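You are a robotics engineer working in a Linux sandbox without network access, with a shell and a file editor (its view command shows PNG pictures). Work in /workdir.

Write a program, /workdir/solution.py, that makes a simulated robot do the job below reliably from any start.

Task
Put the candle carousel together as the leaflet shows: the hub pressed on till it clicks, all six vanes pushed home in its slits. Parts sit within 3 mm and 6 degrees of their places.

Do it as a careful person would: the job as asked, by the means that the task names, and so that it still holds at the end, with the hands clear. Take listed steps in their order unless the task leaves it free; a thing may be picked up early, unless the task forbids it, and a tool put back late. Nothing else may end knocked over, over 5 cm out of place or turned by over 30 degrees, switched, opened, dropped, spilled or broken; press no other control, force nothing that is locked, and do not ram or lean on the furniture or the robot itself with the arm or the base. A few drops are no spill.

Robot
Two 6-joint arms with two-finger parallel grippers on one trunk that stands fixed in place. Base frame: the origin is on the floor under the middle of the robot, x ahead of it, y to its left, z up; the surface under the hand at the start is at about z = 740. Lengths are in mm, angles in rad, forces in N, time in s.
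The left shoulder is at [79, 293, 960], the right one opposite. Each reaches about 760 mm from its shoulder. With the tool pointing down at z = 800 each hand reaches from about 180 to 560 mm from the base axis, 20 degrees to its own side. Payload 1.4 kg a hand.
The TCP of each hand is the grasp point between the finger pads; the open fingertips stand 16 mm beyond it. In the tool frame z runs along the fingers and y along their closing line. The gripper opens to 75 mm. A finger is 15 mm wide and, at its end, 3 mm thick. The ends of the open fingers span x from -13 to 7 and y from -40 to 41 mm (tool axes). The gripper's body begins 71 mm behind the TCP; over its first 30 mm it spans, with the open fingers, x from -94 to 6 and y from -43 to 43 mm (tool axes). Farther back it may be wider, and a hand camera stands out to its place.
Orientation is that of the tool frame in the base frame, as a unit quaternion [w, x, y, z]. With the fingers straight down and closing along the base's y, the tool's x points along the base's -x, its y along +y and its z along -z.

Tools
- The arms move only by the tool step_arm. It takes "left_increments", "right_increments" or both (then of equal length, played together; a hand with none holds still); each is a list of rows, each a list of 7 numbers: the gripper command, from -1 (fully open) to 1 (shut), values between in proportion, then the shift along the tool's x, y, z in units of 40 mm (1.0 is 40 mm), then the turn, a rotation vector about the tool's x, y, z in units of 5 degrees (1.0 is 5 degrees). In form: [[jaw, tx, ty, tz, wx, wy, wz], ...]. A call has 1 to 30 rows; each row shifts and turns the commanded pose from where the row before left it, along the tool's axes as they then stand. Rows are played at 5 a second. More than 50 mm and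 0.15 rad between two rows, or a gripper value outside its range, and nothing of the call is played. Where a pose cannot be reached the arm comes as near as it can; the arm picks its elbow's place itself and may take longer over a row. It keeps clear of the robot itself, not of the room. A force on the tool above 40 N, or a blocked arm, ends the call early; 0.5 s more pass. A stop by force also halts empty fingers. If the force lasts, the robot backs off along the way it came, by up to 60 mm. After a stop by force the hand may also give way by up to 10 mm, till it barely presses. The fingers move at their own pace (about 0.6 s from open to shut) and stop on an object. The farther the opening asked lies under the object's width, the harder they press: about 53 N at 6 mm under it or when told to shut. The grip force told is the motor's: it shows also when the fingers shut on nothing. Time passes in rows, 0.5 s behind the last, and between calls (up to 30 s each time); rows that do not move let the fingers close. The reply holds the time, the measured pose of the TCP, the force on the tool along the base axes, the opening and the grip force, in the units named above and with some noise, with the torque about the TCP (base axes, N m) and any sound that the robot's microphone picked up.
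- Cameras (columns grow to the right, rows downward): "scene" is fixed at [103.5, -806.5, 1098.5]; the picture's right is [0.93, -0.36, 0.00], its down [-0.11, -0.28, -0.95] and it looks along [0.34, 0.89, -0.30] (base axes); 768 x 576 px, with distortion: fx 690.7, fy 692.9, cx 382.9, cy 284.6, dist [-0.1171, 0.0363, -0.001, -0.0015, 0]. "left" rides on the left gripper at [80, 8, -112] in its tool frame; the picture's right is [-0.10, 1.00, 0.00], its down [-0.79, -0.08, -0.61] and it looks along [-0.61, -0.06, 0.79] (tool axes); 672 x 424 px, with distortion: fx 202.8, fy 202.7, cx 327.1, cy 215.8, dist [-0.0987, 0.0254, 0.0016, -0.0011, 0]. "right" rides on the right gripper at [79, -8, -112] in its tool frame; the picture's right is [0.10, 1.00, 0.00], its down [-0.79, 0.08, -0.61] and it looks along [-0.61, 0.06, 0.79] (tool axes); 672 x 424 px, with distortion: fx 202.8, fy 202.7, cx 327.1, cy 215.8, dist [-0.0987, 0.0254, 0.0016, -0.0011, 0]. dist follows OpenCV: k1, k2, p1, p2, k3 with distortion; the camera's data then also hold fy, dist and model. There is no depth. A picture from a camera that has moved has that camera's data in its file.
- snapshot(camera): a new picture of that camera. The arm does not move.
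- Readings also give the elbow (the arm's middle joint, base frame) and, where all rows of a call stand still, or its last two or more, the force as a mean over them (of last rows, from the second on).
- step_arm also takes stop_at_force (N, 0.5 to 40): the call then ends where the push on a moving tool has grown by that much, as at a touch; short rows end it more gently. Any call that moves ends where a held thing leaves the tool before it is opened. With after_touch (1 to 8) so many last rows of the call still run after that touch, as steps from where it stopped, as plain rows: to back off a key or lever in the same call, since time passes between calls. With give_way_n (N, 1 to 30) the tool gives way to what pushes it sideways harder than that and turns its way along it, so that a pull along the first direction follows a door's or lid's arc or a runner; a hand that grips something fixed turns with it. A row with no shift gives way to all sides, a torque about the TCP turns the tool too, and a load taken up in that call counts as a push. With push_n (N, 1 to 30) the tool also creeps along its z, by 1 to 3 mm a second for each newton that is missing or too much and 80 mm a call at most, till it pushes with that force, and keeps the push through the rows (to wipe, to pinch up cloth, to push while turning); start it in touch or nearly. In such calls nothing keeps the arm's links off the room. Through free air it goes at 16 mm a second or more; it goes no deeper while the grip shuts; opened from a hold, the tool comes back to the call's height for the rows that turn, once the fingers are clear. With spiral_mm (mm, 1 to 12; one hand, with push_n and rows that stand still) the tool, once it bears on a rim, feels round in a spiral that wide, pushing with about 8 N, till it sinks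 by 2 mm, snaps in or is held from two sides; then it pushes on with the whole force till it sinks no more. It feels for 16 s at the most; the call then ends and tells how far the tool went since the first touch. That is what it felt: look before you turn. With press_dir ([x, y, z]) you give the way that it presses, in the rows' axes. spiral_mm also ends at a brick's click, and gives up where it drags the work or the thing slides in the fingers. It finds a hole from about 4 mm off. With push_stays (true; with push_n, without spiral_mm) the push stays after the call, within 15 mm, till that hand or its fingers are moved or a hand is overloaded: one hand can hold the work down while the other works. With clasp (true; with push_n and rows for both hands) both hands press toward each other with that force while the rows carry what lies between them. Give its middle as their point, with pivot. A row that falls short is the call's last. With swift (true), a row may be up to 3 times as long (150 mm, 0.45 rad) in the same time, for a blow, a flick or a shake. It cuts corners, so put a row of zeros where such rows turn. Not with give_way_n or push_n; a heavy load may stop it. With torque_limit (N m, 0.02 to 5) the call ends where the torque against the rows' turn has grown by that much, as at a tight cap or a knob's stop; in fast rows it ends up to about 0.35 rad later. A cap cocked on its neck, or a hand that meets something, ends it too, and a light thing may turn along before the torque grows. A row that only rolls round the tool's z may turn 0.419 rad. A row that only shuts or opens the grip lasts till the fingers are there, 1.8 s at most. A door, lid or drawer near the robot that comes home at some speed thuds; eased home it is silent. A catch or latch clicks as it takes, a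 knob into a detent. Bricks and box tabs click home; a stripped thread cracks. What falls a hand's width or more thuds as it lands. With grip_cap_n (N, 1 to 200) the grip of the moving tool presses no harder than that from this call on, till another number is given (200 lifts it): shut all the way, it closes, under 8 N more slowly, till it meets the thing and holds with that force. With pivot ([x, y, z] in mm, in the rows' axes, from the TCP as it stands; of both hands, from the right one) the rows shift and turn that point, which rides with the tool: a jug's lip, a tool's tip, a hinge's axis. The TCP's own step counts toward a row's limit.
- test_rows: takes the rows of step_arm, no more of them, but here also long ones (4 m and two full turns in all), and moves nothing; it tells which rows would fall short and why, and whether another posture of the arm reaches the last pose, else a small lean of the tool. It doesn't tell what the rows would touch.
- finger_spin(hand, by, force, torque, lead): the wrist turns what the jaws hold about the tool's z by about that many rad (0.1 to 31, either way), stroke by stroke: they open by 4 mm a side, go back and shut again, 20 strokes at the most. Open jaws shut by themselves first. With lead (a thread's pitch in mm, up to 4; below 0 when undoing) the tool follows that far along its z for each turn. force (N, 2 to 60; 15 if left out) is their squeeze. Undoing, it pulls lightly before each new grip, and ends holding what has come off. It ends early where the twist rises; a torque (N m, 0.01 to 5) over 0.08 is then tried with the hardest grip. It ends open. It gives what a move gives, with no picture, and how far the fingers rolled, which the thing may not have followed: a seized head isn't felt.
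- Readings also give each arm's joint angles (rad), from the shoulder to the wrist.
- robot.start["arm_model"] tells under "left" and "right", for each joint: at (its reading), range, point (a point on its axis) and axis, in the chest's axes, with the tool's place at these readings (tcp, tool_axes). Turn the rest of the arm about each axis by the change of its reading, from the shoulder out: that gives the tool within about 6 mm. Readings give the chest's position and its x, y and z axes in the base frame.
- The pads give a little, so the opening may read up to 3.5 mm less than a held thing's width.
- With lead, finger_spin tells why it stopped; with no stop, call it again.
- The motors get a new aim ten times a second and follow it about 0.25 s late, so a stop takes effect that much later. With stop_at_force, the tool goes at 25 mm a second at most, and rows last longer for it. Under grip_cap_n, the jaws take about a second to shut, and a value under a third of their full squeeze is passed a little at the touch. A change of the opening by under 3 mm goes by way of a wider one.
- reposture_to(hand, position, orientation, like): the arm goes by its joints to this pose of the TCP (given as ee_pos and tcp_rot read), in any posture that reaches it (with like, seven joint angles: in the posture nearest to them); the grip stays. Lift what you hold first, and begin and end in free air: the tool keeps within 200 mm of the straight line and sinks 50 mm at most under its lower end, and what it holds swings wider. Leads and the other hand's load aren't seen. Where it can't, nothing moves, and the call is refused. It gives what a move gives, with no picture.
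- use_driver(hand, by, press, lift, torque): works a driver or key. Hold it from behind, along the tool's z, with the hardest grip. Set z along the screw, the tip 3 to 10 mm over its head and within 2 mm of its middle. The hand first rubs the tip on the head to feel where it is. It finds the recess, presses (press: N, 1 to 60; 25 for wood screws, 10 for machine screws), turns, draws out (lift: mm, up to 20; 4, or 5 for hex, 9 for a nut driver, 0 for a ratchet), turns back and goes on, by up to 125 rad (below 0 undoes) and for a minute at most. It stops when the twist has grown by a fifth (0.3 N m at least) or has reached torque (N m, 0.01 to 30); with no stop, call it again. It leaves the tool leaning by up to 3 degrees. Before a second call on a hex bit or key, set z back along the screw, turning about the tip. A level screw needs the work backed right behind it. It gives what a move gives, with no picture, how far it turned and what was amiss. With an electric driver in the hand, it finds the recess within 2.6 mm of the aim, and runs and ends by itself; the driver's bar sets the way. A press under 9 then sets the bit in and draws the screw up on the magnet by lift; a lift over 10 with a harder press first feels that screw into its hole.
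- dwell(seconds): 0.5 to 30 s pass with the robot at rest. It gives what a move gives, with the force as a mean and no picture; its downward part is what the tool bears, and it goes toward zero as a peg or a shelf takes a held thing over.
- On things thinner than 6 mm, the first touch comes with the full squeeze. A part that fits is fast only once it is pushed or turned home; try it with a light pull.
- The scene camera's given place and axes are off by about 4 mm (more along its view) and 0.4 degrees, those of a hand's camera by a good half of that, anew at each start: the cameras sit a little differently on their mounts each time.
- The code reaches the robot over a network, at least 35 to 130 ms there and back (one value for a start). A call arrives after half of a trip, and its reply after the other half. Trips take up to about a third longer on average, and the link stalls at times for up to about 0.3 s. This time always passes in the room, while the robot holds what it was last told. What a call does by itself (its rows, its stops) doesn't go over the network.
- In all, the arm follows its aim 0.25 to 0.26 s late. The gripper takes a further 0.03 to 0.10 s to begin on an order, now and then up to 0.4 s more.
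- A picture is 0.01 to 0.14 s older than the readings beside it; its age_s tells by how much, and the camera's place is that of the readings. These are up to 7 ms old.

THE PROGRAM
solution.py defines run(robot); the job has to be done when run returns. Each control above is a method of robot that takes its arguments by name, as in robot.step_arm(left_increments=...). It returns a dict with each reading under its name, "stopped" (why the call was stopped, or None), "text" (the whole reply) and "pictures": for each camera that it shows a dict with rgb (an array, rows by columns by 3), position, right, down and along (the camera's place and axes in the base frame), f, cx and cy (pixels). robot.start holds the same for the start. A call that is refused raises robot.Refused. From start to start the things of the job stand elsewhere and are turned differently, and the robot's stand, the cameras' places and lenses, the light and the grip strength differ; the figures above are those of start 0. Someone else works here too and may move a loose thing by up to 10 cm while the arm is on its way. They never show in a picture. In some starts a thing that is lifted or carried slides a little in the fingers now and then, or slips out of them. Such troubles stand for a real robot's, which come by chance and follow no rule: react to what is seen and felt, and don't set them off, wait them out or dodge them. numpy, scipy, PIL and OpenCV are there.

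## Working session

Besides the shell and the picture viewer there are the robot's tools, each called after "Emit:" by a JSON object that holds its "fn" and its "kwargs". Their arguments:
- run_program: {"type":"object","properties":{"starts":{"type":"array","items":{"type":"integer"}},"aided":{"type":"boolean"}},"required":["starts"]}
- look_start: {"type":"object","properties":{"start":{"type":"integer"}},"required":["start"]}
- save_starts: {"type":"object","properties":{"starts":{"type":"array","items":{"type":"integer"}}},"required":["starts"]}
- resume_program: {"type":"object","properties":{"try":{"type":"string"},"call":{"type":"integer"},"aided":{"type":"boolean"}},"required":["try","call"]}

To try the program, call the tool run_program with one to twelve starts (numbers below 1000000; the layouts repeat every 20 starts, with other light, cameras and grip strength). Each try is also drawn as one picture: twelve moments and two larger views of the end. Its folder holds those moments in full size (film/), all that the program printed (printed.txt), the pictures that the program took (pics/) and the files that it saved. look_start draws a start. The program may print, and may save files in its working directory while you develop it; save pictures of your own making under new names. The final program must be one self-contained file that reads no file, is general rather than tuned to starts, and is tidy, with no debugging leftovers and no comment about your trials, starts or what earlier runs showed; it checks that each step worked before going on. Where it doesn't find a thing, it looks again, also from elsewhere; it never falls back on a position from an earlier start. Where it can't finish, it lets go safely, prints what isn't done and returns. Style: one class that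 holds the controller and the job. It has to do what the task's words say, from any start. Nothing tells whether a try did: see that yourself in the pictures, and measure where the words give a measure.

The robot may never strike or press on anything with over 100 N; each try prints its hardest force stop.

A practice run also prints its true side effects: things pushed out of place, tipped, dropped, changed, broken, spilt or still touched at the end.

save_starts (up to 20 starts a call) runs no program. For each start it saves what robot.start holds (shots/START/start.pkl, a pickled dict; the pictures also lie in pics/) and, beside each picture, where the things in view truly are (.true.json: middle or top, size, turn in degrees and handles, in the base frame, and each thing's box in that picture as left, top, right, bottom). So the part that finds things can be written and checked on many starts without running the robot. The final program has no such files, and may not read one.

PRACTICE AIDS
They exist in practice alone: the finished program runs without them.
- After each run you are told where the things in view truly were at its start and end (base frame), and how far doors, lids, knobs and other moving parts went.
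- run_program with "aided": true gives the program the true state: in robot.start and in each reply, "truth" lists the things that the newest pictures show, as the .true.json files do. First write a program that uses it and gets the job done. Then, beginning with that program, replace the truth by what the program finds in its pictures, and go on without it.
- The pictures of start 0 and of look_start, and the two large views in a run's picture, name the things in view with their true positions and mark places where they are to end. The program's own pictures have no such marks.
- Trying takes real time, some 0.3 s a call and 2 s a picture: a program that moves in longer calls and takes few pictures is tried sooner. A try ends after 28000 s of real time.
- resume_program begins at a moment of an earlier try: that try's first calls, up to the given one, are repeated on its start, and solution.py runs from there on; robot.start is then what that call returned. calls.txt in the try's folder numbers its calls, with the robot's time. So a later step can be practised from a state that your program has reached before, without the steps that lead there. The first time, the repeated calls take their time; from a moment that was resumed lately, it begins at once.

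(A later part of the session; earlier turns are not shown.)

View /workdir/v/m.png

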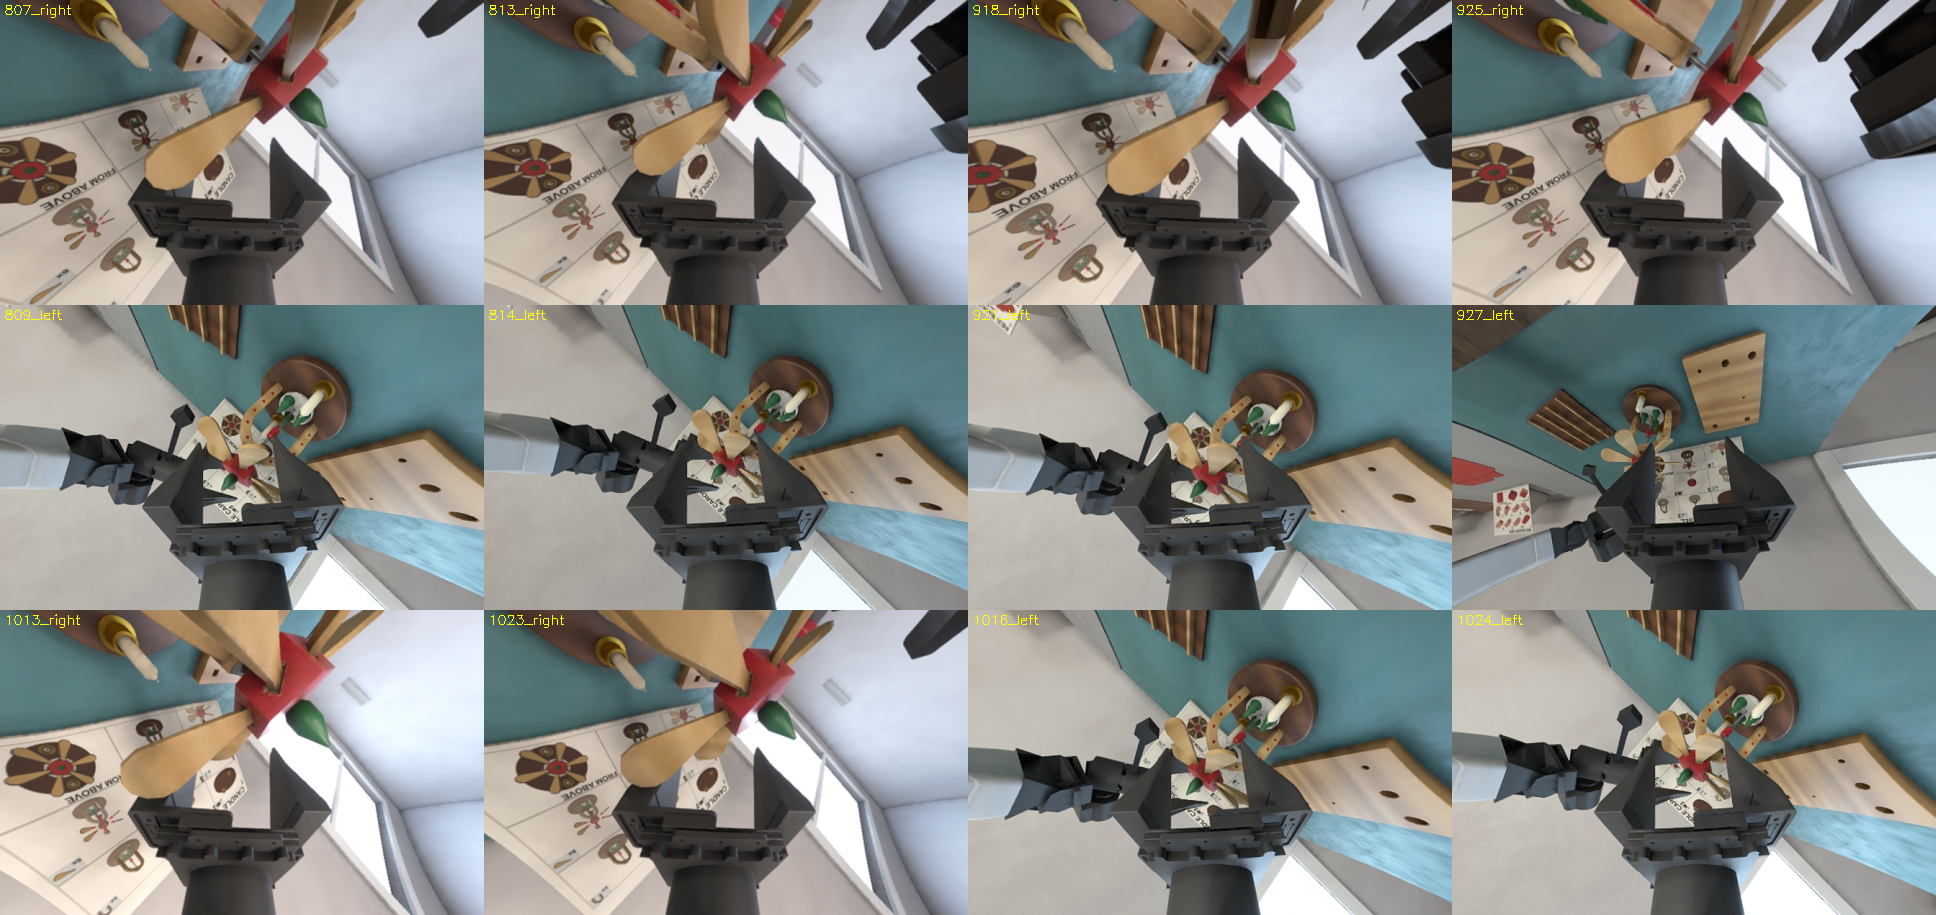

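```bash
cd /workdir && cat dev/x2.py | head -50; for n in 136 137 138 141 144 147; do echo $n; grep -E "  after" runs/020_start$n/log.txt | sed -E 's/hub\[([^]]*)\](-?[0-9]+\/[0-9]+)[^|]*\|/\1 \2/; s/:(-?[0-9.]+)\/[^ ]*/:\1/g' | cut -c1-120; done
```

```text
import pickle,time
HALF=dict(base=18,spindle=88,arch=74,finial=19,candle=32,vane=0,hub=12,block=11,rest=10)
def truth_pose(t):
    k=t['name'].split()[-1]; return at(*t['centre'])@rz(t['yaw'])@at(0,0,-HALF[k])
class X:
    def __init__(s,robot,model=None):
        s.r=robot; s.last=dict(robot.start); s.log=[]; H=('left','right')
        s.links={h:arm_links((model or robot.start['arm_model'])[h],np.array([0,0,960.])) for h in H}
        s.cmd={h:s.meas(h) for h in H}; s.jaw={h:-1. if s.last[h+'_grip_force']<3 else 1. for h in H}
        s.S={k:shape(v) for k,v in parts(DIM).items()}; s.things={}
        s.fixed=[(shape([(box(180,900,-800,800,700,740),TABLE)]),np.eye(4)),(shape([(box(-200,140,-450,450,700,905),OTHER)]),np.eye(4)),
                 (shape([(np.array([[x,y,z] for y in(-350,400) for x,z in[(600,740),(740,1010),(900,1010),(900,740)]],float),OTHER)]),np.eye(4))]
        s.keep('start',robot.start)
    def keep(s,tag,r,**k):
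        s.last={**s.last,**r}
        d={a:b for a,b in s.last.items() if a!='pictures'}
        d['pictures']={c:dict(p) for c,p in r.get('pictures',{}).items()} if tag.startswith('pic') or tag=='start' else {}
        d['tag']=tag; d['cmd']={h:T.copy() for h,T in s.cmd.items()}; d.update(k); s.log.append(d)
    def meas(s,h): q=s.last[h+'_tcp_rot']; return pose(s.last[h+'_ee_pos'],Rotation.from_quat([*q[1:],q[0]]).as_matrix())
    def q(s,h): return inverse(s.links[h],s.cmd[h],np.array(s.last[h+'_joint angles'])[JOINTS])
    def hand(s,h,T,op=None):
        op=s.last[h+'_opening'] if op is None else op
        return [(s.S['finger'],T@at(0,op/2,0)),(s.S['finger2'],T@at(0,-op/2,0)),(s.S['palm'],T),(s.S['lens'],T)]
    def clear(s,h,T,lim=60):
        o='left' if h=='right' else 'right'
        obs=list(s.things.values())+s.fixed+s.hand(o,s.meas(o))
        for a in s.hand(h,T,75):
            for b in obs: lim=gap(b,a,lim)
        return lim
    def jpath(s,h,q0,q1):
        L=s.links[h];T0,T1=forward(L,q0)[0],forward(L,q1)[0]
        n=int(np.ceil(max(np.abs(q1-q0).max()/.08,np.linalg.norm(T1[:3,3]-T0[:3,3])/25,np.linalg.norm(rotvec(T0[:3,:3].T@T1[:3,:3]))/.1,1)))
        return [forward(L,q0+(q1-q0)*u)[0] for u in np.arange(1,n+1)/n]
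    def play(s,h,path,hold=0,**k):
        rows=[];T=s.cmd[h]
        for U in path:
            D=inv(T)@U; rows.append([float(v) for v in[s.jaw[h],*(D[:3,3]/40),*(np.degrees(rotvec(D[:3,:3]))/5)]]); T=U
        rows+=[[s.jaw[h],0,0,0,0,0,0]]*hold; s.cmd[h]=T
        for i in range(0,len(rows),30):
            r=s.r.step_arm(**{h+'_increments':rows[i:i+30]},**k); s.keep('move',r,hand=h)
            if r['stopped'] or 'out of reach' in r['text']:
                print('STOP',r['stopped'],s.notes(r)); s.cmd[h]=s.meas(h); break
        return r
    def notes(s,r): return [l for l in r['text'].split('\n') if not l.split(':')[0] in r]
    def pic(s,c,tag=''):
        r=s.r.snapshot(camera=c); s.keep('pic'+tag,r,cam=c); return r['pictures'][c]
    def save(s,n='log.pkl'): pickle.dump(s.log,open(n,'wb'))
    def see_truth(s):
        cnt={}
        for t in s.last['truth']:
136
[580 t810]   after 396  52 923 -161/0 1:0.7 2:2.1 3:0.8 4:0.6 5:0.9 6:0.6
[607 t876]   after 396  53 923 -160/0 1:0.6 2:1.2 3:1.0 4:0.5 5:1.0 6:0.8
[632 t932]   after 396  53 923 -159/0 1:0.5 2:0.7 3:-0.0 4:0.5 5:0.8 6:0.3
[692 t1026]   after 395  52 923 -159/0 1:0.8 2:0.7 3:0.7 4:0.0 5:0.6 6:0.8
[692 t1026]   after work 395  52 923 -159/0 1:0.8 2:0.7 3:0.7 4:0.0 5:0.6 6:0.8
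[715 t1069]   after 395  52 923 -160/0 1:0.5 2:0.5 3:0.7 4:0.7 5:0.5 6:1.1
[738 t1120]   after 395  53 923 -159/0 1:0.7 2:0.6 3:0.8 4:0.7 5:1.3 6:0.9
[756 t1159]   after 395  52 923 -161/0 1:0.6 2:0.4 3:0.1 4:0.8 5:1.1 6:0.5
[764 t1181]   after 395  52 923 -161/0 1:0.9 2:0.7 3:0.6 4:0.3 5:1.0 6:0.7
[764 t1181]   after inspect 395  52 923 -161/0 1:0.9 2:0.7 3:0.6 4:0.3 5:1.0 6:0.7
137
[640 t822]   after 429   7 923 -180/0 1:0.8 2:1.3 3:2.1 4:0.8 5:1.0 6:0.6
[665 t880]   after 429   8 923 180/0 1:0.6 2:0.8 3:2.1 4:0.6 5:0.6 6:0.6
[685 t928]   after 430   7 923 179/0 1:0.5 2:0.7 3:0.8 4:0.5 5:0.7 6:0.4
[744 t1015]   after 430   7 923 180/0 1:0.8 2:0.9 3:0.9 4:0.7 5:0.9 6:1.0
[744 t1015]   after work 430   7 923 180/0 1:0.8 2:0.9 3:0.9 4:0.7 5:0.9 6:1.0
[770 t1058]   after 430   7 923 178/0 1:0.5 2:1.1 3:0.5 4:0.9 5:0.8 6:0.9
[796 t1108]   after 429   7 923 177/0 1:0.7 2:0.5 3:0.3 4:0.9 5:0.6 6:0.8
[814 t1144]   after 430   7 923 176/0 1:0.8 2:0.6 3:0.3 4:0.8 5:0.8 6:0.6
[828 t1171]   after 430   7 923 176/0 1:1.0 2:0.7 3:0.7 4:1.2 5:0.9 6:0.8
[828 t1171]   after inspect 430   7 923 176/0 1:1.0 2:0.7 3:0.7 4:1.2 5:0.9 6:0.8
138
[684 t851]   after 472  60 923 131/0 1:-1.0 2:1.4 3:1.1 4:1.0 5:0.9 6:0.7
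[708 t901]   after 471  60 923 132/0 1:0.6 2:1.0 3:1.3 4:1.0 5:1.1 6:0.8
[736 t950]   after 472  62 923 133/0 1:0.6 2:0.8 3:0.6 4:0.7 5:1.1 6:0.7
[795 t1035]   after 471  61 923 133/0 1:0.8 2:0.3 3:0.8 4:0.5 5:0.8 6:0.9
[795 t1035]   after work 471  61 923 133/0 1:0.8 2:0.3 3:0.8 4:0.5 5:0.8 6:0.9
[822 t1090]   after 471  60 923 131/0 1:-0.5 2:1.0 3:0.6 4:0.8 5:0.9 6:0.9
[854 t1158]   after 471  60 923 130/0 1:0.8 2:1.2 3:0.8 4:0.9 5:1.2 6:1.0
[885 t1220]   after 471  61 923 129/0 1:0.8 2:0.8 3:0.3 4:0.7 5:1.1 6:0.8
[899 t1247]   after 471  61 923 129/0 1:0.9 2:0.5 3:0.5 4:0.5 5:1.0 6:0.9
[899 t1247]   after inspect 471  61 923 129/0 1:0.9 2:0.5 3:0.5 4:0.5 5:1.0 6:0.9
141
[680 t906]   after 466  31 923 -116/0 1:0.7 2:1.3 3:1.1 4:0.7 5:0.7 6:0.9
[712 t976]   after 466  32 923 -115/0 1:0.8 2:0.7 3:1.1 4:0.8 5:0.9 6:0.8
[738 t1032]   after 466  32 923 -117/0 1:0.6 2:0.7 3:0.5 4:0.6 5:0.8 6:0.7
[825 t1158]   after 466  32 923 -117/0 1:0.7 2:0.5 3:0.8 4:1.1 5:0.9 6:1.2
[825 t1158]   after work 466  32 923 -117/0 1:0.7 2:0.5 3:0.8 4:1.1 5:0.9 6:1.2
[869 t1236]   after 466  32 923 -117/0 1:0.9 2:0.7 3:0.7 4:0.8 5:0.7 6:1.1
[910 t1316]   after 466  31 923 -117/0 1:1.1 2:0.8 3:0.9 4:1.0 5:0.9 6:1.1
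[943 t1383]   after 467  33 923 -118/0 1:0.8 2:0.8 3:0.9 4:0.8 5:0.9 6:0.8
[957 t1412]   after 467  33 923 -118/0 1:1.0 2:0.8 3:1.4 4:1.0 5:1.0 6:0.8
[957 t1412]   after inspect 467  33 923 -118/0 1:1.0 2:0.8 3:1.4 4:1.0 5:1.0 6:0.8
144
[713 t931]   after 442  80 923 -171/0 1:0.5 2:1.4 3:0.8 4:0.8 5:0.7 6:0.7
[737 t991]   after 443  81 923 -171/0 1:0.9 2:0.7 3:0.8 4:0.8 5:1.0 6:0.8
[770 t1055]   after 442  80 923 -173/0 1:0.6 2:0.8 3:1.0 4:0.8 5:1.0 6:0.6
[852 t1174]   after 442  79 923 -173/0 1:0.9 2:0.8 3:0.9 4:1.0 5:1.1 6:0.6
[852 t1174]   after work 442  79 923 -173/0 1:0.9 2:0.8 3:0.9 4:1.0 5:1.1 6:0.6
[882 t1224]   after 441  79 923 -174/0 1:0.5 2:1.1 3:0.3 4:0.8 5:0.7 6:0.8
[906 t1274]   after 441  79 923 -174/0 1:0.9 2:1.0 3:0.4 4:0.8 5:1.0 6:0.9
[931 t1319]   after 442  80 923 -176/0 1:0.7 2:0.9 3:0.6 4:0.7 5:1.0 6:0.8
[945 t1347]   after 442  80 923 -176/0 1:0.9 2:1.0 3:0.7 4:0.7 5:1.1 6:0.7
[945 t1347]   after inspect 442  80 923 -176/0 1:0.9 2:1.0 3:0.7 4:0.7 5:1.1 6:0.7
147
[701 t857]   after 444  58 923 -170/0 1:0.0 2:1.2 3:2.0 4:1.0 5:0.9 6:0.7
[734 t927]   after 444  58 923 -171/0 1:0.8 2:1.2 3:2.1 4:0.6 5:0.7 6:0.8
[753 t974]   after 444  56 923 -172/0 1:0.7 2:1.0 3:1.2 4:0.7 5:0.8 6:0.9
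[811 t1060]   after 444  57 923 -172/0 1:0.9 2:0.8 3:1.0 4:1.0 5:1.1 6:1.2
[811 t1060]   after work 444  57 923 -172/0 1:0.9 2:0.8 3:1.0 4:1.0 5:1.1 6:1.2
[832 t1108]   after 444  56 923 -174/0 1:1.1 2:1.3 3:0.6 4:0.9 5:0.9 6:1.1
[861 t1173]   after 444  57 923 -174/0 1:1.1 2:1.4 3:0.8 4:1.0 5:0.7 6:1.1
[882 t1223]   after 450  57 923 -176/2 1:1.0 2:0.9 3:0.5 4:0.9 5:1.0 6:0.8
[899 t1254]   after 450  57 923 -176/2 1:1.1 2:1.0 3:0.8 4:1.4 5:1.0 6:0.9
[899 t1254]   after inspect 450  57 923 -176/2 1:1.1 2:1.0 3:0.8 4:1.4 5:1.0 6:0.9
```

```bash
cd /workdir && for n in 196 192; do echo; echo $n; awk '{printf "%s ", ($4=="snapshot"?"*" (NR%1==0 && $2-q>20 ? "[" $1 "@" int($2) "]" : ""):sprintf("%.0f",$2-p)); if($4=="snapshot" && $2-q>20) q=$2} {p=$2}' runs/025_start$n/calls.txt | sed 's/ 1 1 1 / ~ /g'; done
```

```text
196
4 * 4 * 4 2 * 2 * 2 ~ 1 2 1 *[17@27] 6 ~ * 8 3 *[25@48] 2 * * 2 ~ 1 ~ 1 ~ 1 ~ * * 2 ~ 1 1 1 2 *[55@78] * 2 7 1 * 3 1 * 2 ~ 2 1 *[70@102] 7 2 7 2 * 6 *[77@126] 2 * * ~ 1 ~ * * 2 * * ~ 1 ~ * *[101@146] ~ 1 2 2 ~ * * 4 7 2 *[116@171] 2 * 2 ~ 2 ~ 1 * 8 2 *[131@196] 7 * 2 * * ~ 1 ~ 1 ~ 1 ~ 1 *[153@222] * ~ 1 ~ 1 2 * * 3 6 ~ *[171@248] 2 1 * 2 ~ 2 1 * 7 1 *[184@269] 9 3 * 2 * * ~ 1 ~ 1 ~ 1 ~ *[206@299] * ~ 1 ~ 1 2 * * 2 6 *[221@319] 2 * 2 1 1 2 2 ~ 1 * 5 *[235@340] 9 4 * 2 * * ~ 1 ~ 1 ~ *[253@367] * ~ 1 1 1 2 * * 2 4 * 2 * 2 ~ 1 1 1 2 1 *[278@397] 4 6 * 3 4 * 2 ~ 1 *[290@422] * ~ 1 ~ 1 ~ * * 2 1 * * ~ 1 ~ 1 1 1 *[319@449] * 2 ~ 1 1 2 2 1 6 3 3 *[333@473] 2 3 * 2 5 * 2 1 * 2 1 1 2 1 *[348@496] 4 * 5 * 2 1 * * ~ 1 ~ 1 1 *[366@518] * ~ 1 1 1 * * 4 1 2 ~ * * 4 1 6 *[387@549] 2 * 2 ~ 1 1 1 5 1 2 * *[401@570] 2 4 * 2 * 2 ~ 1 1 1 2 ~ 1 *[419@594] 4 * 5 * 2 1 * * ~ 1 ~ 1 *[436@615] * 2 ~ 1 1 1 * * 2 ~ 1 1 * * 6 1 2 *[458@641] * 2 4 * 2 * 2 1 1 2 1 * 4 4 *[473@666] 5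 * 2 1 * * ~ 1 ~ 1 ~ 1 *[492@687] * ~ 1 ~ 1 1 * * 5 1 2 * * 2 4 *[512@713] 2 1 * 2 ~ 1 2 1 * 4 * 3 *[527@734] 2 * * ~ 1 1 1 * * 2 ~ 1 * * 6 1 2 *[549@759] * 2 5 ~ * 2 ~ 1 ~ *[565@781] 2 1 1 2 1 * 5 ~ * 4 *[578@801] 2 1 * * ~ 1 ~ 1 ~ 1 * * 2 ~ 1 *[602@824] * 3 1 2 * * 2 6 * 2 7 1 *[615@849] 2 1 * 2 * 2 2 2 2 ~ 1 1 *[630@870] * 6 * 6 * 2 1 1 * 2 1 * 2 2 2 2 ~ 1 1 *[652@904] * 8 ~ * 7 2 *[661@926] 2 * 2 * 2 2 2 2 1 1 * * 3 ~ *[678@948] 2 * 2 * 2 * 2 2 2 2 2 2 2 2 1 1 *[695@974] * 6 2 * 5 2 * 2 ~ 1 1 *[709@997] 2 ~ * 2 2 2 * * 6 * 7 1 *[724@1023] 2 1 1 * 2 * 2 2 2 * * 6 * 7 3 *[740@1052] 2 1 * 2 * 2 2 ~ 2 * * 7 1 *[756@1075] 2 * 2 ~ 1 1 2 1 * 6 ~ 6 ~ *[776@1107] 8 ~ * 2 1 * * ~ 1 ~ 1 1 *[795@1131] * 2 2 * * 6 2 2 ~ * 4 5 ~ *[813@1163] 2 3 * 2 5 * 2 1 * 2 * 2 2 2 2 2 1 1 *[832@1194] * 7 2 * 8 4 2 *[840@1216] 2 1 * 2 1 * 2 2 2 * * 7 * 8 3 ~ *[859@1249] 2 1 * 2 * 2 2 2 * * 3 * 2 ~ * 2 1 *[879@1273] 2 1 * 2 2 2 * * 6 ~ * 7 3 ~ *[898@1306] 2 * 2 * 2 2 2 * * 6 ~ 5 ~ *[916@1335] 4 ~ 5 ~ * 2 3 ~ *[931@1361] 2 5 * 2 ~ 1 * 2 1 * 2 2 2 2 2 2 1 1 *[952@1393] * 6 ~ 2 * 5 ~ 2 *[965@1416] 2 ~ 1 1 * 2 1 * 2 2 2 * * 3 * 7 3 *[985@1446] 2 1 1 * 2 1 * 2 2 2 * * 6 ~ *[1002@1470] 7 3 ~ * 2 ~ 1 ~ 1 *[1018@1496] 2 ~ 1 ~ * 2 2 2 * * 3 * 2 *[1036@1517] 2 1 * 2 1 * 2 2 2 ~ * * 7 ~ *[1055@1544] 7 3 * 2 * 2 * 2 2 2 * *[1067@1564] 7 ~ 6 ~ * 4 ~ 5 ~ *[1085@1600] 2 4 * 2 3 * 2 * 2 * 2 2 2 2 2 2 2 2 ~ 1 ~ 1 *[1112@1643] * 6 ~ 2 * 7 4 2 *[1123@1668] 2 ~ 1 * 2 1 * 2 2 ~ 2 ~ *[1142@1690] * 6 ~ * 7 3 ~ *[1154@1715] 3 1 1 * 2 1 * 2 2 2 * * 6 ~ *[1171@1738] 7 3 * 2 * 2 * 2 2 ~ 2 ~ *[1188@1765] * 6 ~ 5 ~ * 4 ~ 5 ~ *[1207@1801] 5 ~ 
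192
3 * 5 * 5 2 * 2 * 2 ~ 2 1 *[16@25] 7 1 * 8 3 * 2 1 *[25@47] * ~ 1 ~ 1 ~ 1 ~ 1 1 * * ~ 1 1 1 2 *[53@73] * 2 6 * 2 * 2 ~ 2 1 * 8 4 *[69@104] 8 3 * 2 1 * * ~ 1 1 1 * * 2 *[86@125] * ~ 1 ~ 1 ~ 1 ~ 1 * * ~ 1 1 1 2 *[113@151] * 2 7 1 * 2 * 2 ~ 1 2 1 *[128@173] 6 ~ 7 ~ 1 *[138@194] 7 * 2 * * ~ 1 ~ 1 ~ * *[156@214] ~ 1 ~ 1 1 2 * * 3 7 2 *[172@238] 2 * 2 ~ 2 1 * 8 6 *[184@263] 7 * 2 * * ~ 1 ~ * * ~ 1 ~ 2 *[207@289] * 2 6 * 2 * 2 1 1 2 1 * 5 ~ 5 *[225@320] 6 * 2 1 * * ~ 1 ~ 1 1 1 * * 1 1 2 *[247@344] * 2 5 * 2 * 2 ~ 2 1 * 4 ~ 4 *[266@374] 3 4 * 2 * * ~ 1 1 1 * * ~ 1 1 1 *[287@395] * 4 1 2 * * 2 4 * 2 * 2 1 1 2 ~ 1 *[307@423] 4 * 3 * 2 1 * * ~ 1 1 1 * * ~ *[327@443] * ~ 1 1 1 * * 5 1 2 ~ * * 2 4 *[347@468] 2 * 2 ~ 1 2 1 * 5 * 4 *[361@489] 2 * * ~ 1 1 1 * * ~ 1 * * 5 1 2 ~ *[385@514] * 2 4 * 2 * 2 ~ 1 2 1 * 4 7 *[402@543] 6 ~ * 2 ~ * * ~ 1 ~ 1 ~ 1 1 1 *[428@572] * 2 1 1 * * ~ 1 ~ 1 ~ 1 1 2 5 3 *[451@601] 7 ~ * 2 1 2 1 2 1 1 *[464@622] 2 6 * 2 6 * 2 * 2 ~ 1 1 2 1 *[481@650] 3 6 * 6 ~ * 2 ~ *[494@674] * ~ 1 ~ 1 ~ 1 1 * * ~ 1 1 * * 5 1 2 *[521@703] * 2 4 ~ * 2 1 * 2 ~ 2 1 *[538@724] 7 ~ * 3 ~ * 2 ~ 1 ~ 1 *[558@752] * 2 ~ 1 ~ 1 ~ 1 1 1 * * 2 1 1 *[580@772] * 2 ~ 1 ~ 1 * * ~ * * 6 1 2 *[601@795] * 2 5 * 2 * 2 ~ 1 1 2 1 * 6 ~ *[621@824] 5 * 2 1 * * ~ 1 ~ * * ~ 1 *[641@844] * 2 1 2 * * 2 4 * 2 3 * ~ 1 *[658@868] 2 * 2 2 2 2 1 1 * * 6 * 6 *[672@894] 2 1 * 2 * 2 2 2 2 ~ 1 1 * * 7 2 *[691@922] 6 * 2 * 2 * 2 2 2 2 1 1 *[704@944] * 2 * 2 * 2 1 1 * 2 * 2 2 2 2 2 2 2 2 1 1 *[726@974] * 6 ~ 2 * 5 2 * 2 *[738@994] 2 * 2 2 2 ~ * * 7 * 7 1 *[753@1020] 2 * 2 * 2 2 2 * * 5 ~ * 7 3 ~ *[773@1052] 2 * 2 * 2 2 ~ 2 * * 5 1 *[788@1072] 2 * 2 1 1 2 1 * 6 7 ~ *[802@1098] 8 ~ * 2 * * ~ 1 * * 2 2 *[819@1120] * 6 2 2 * 4 5 ~ *[830@1143] 5 
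```

```bash
cd /workdir; ls; ls src dev; wc -l src/*.py solution.py; cmp solution.py /tmp/solution_025.py && echo same
```

```text
dev
pics
runs
shots
solution.py
src
start0
v
dev:
ba.py
build.py
cal2.py
calib.py
dim.json
droop.py
e1.py
e2.py
e3.py
edge.py
err2.py
errmodel.py
fingers.py
fl.py
fl2.py
geo.py
hooks.py
kin0.py
lg.sh
lr.sh
mock.py
mont.py
ops.py
ortho.py
reach.py
resume.py
show.py
show1.py
show2.py
slides.py
sol.py
stiff.py
sub.py
t1.py
truthlib.py
vh.py
vs.py
watchdog.py
x2.py
x3.py
x4.py
xlib.py

src:
1_geometry.py
2_vision.py
3_kit.py
4_state.py
5_move.py
6_job.py
   281 src/1_geometry.py
   180 src/2_vision.py
    90 src/3_kit.py
   318 src/4_state.py
   202 src/5_move.py
   519 src/6_job.py
  1590 solution.py
  3180 total
same
```

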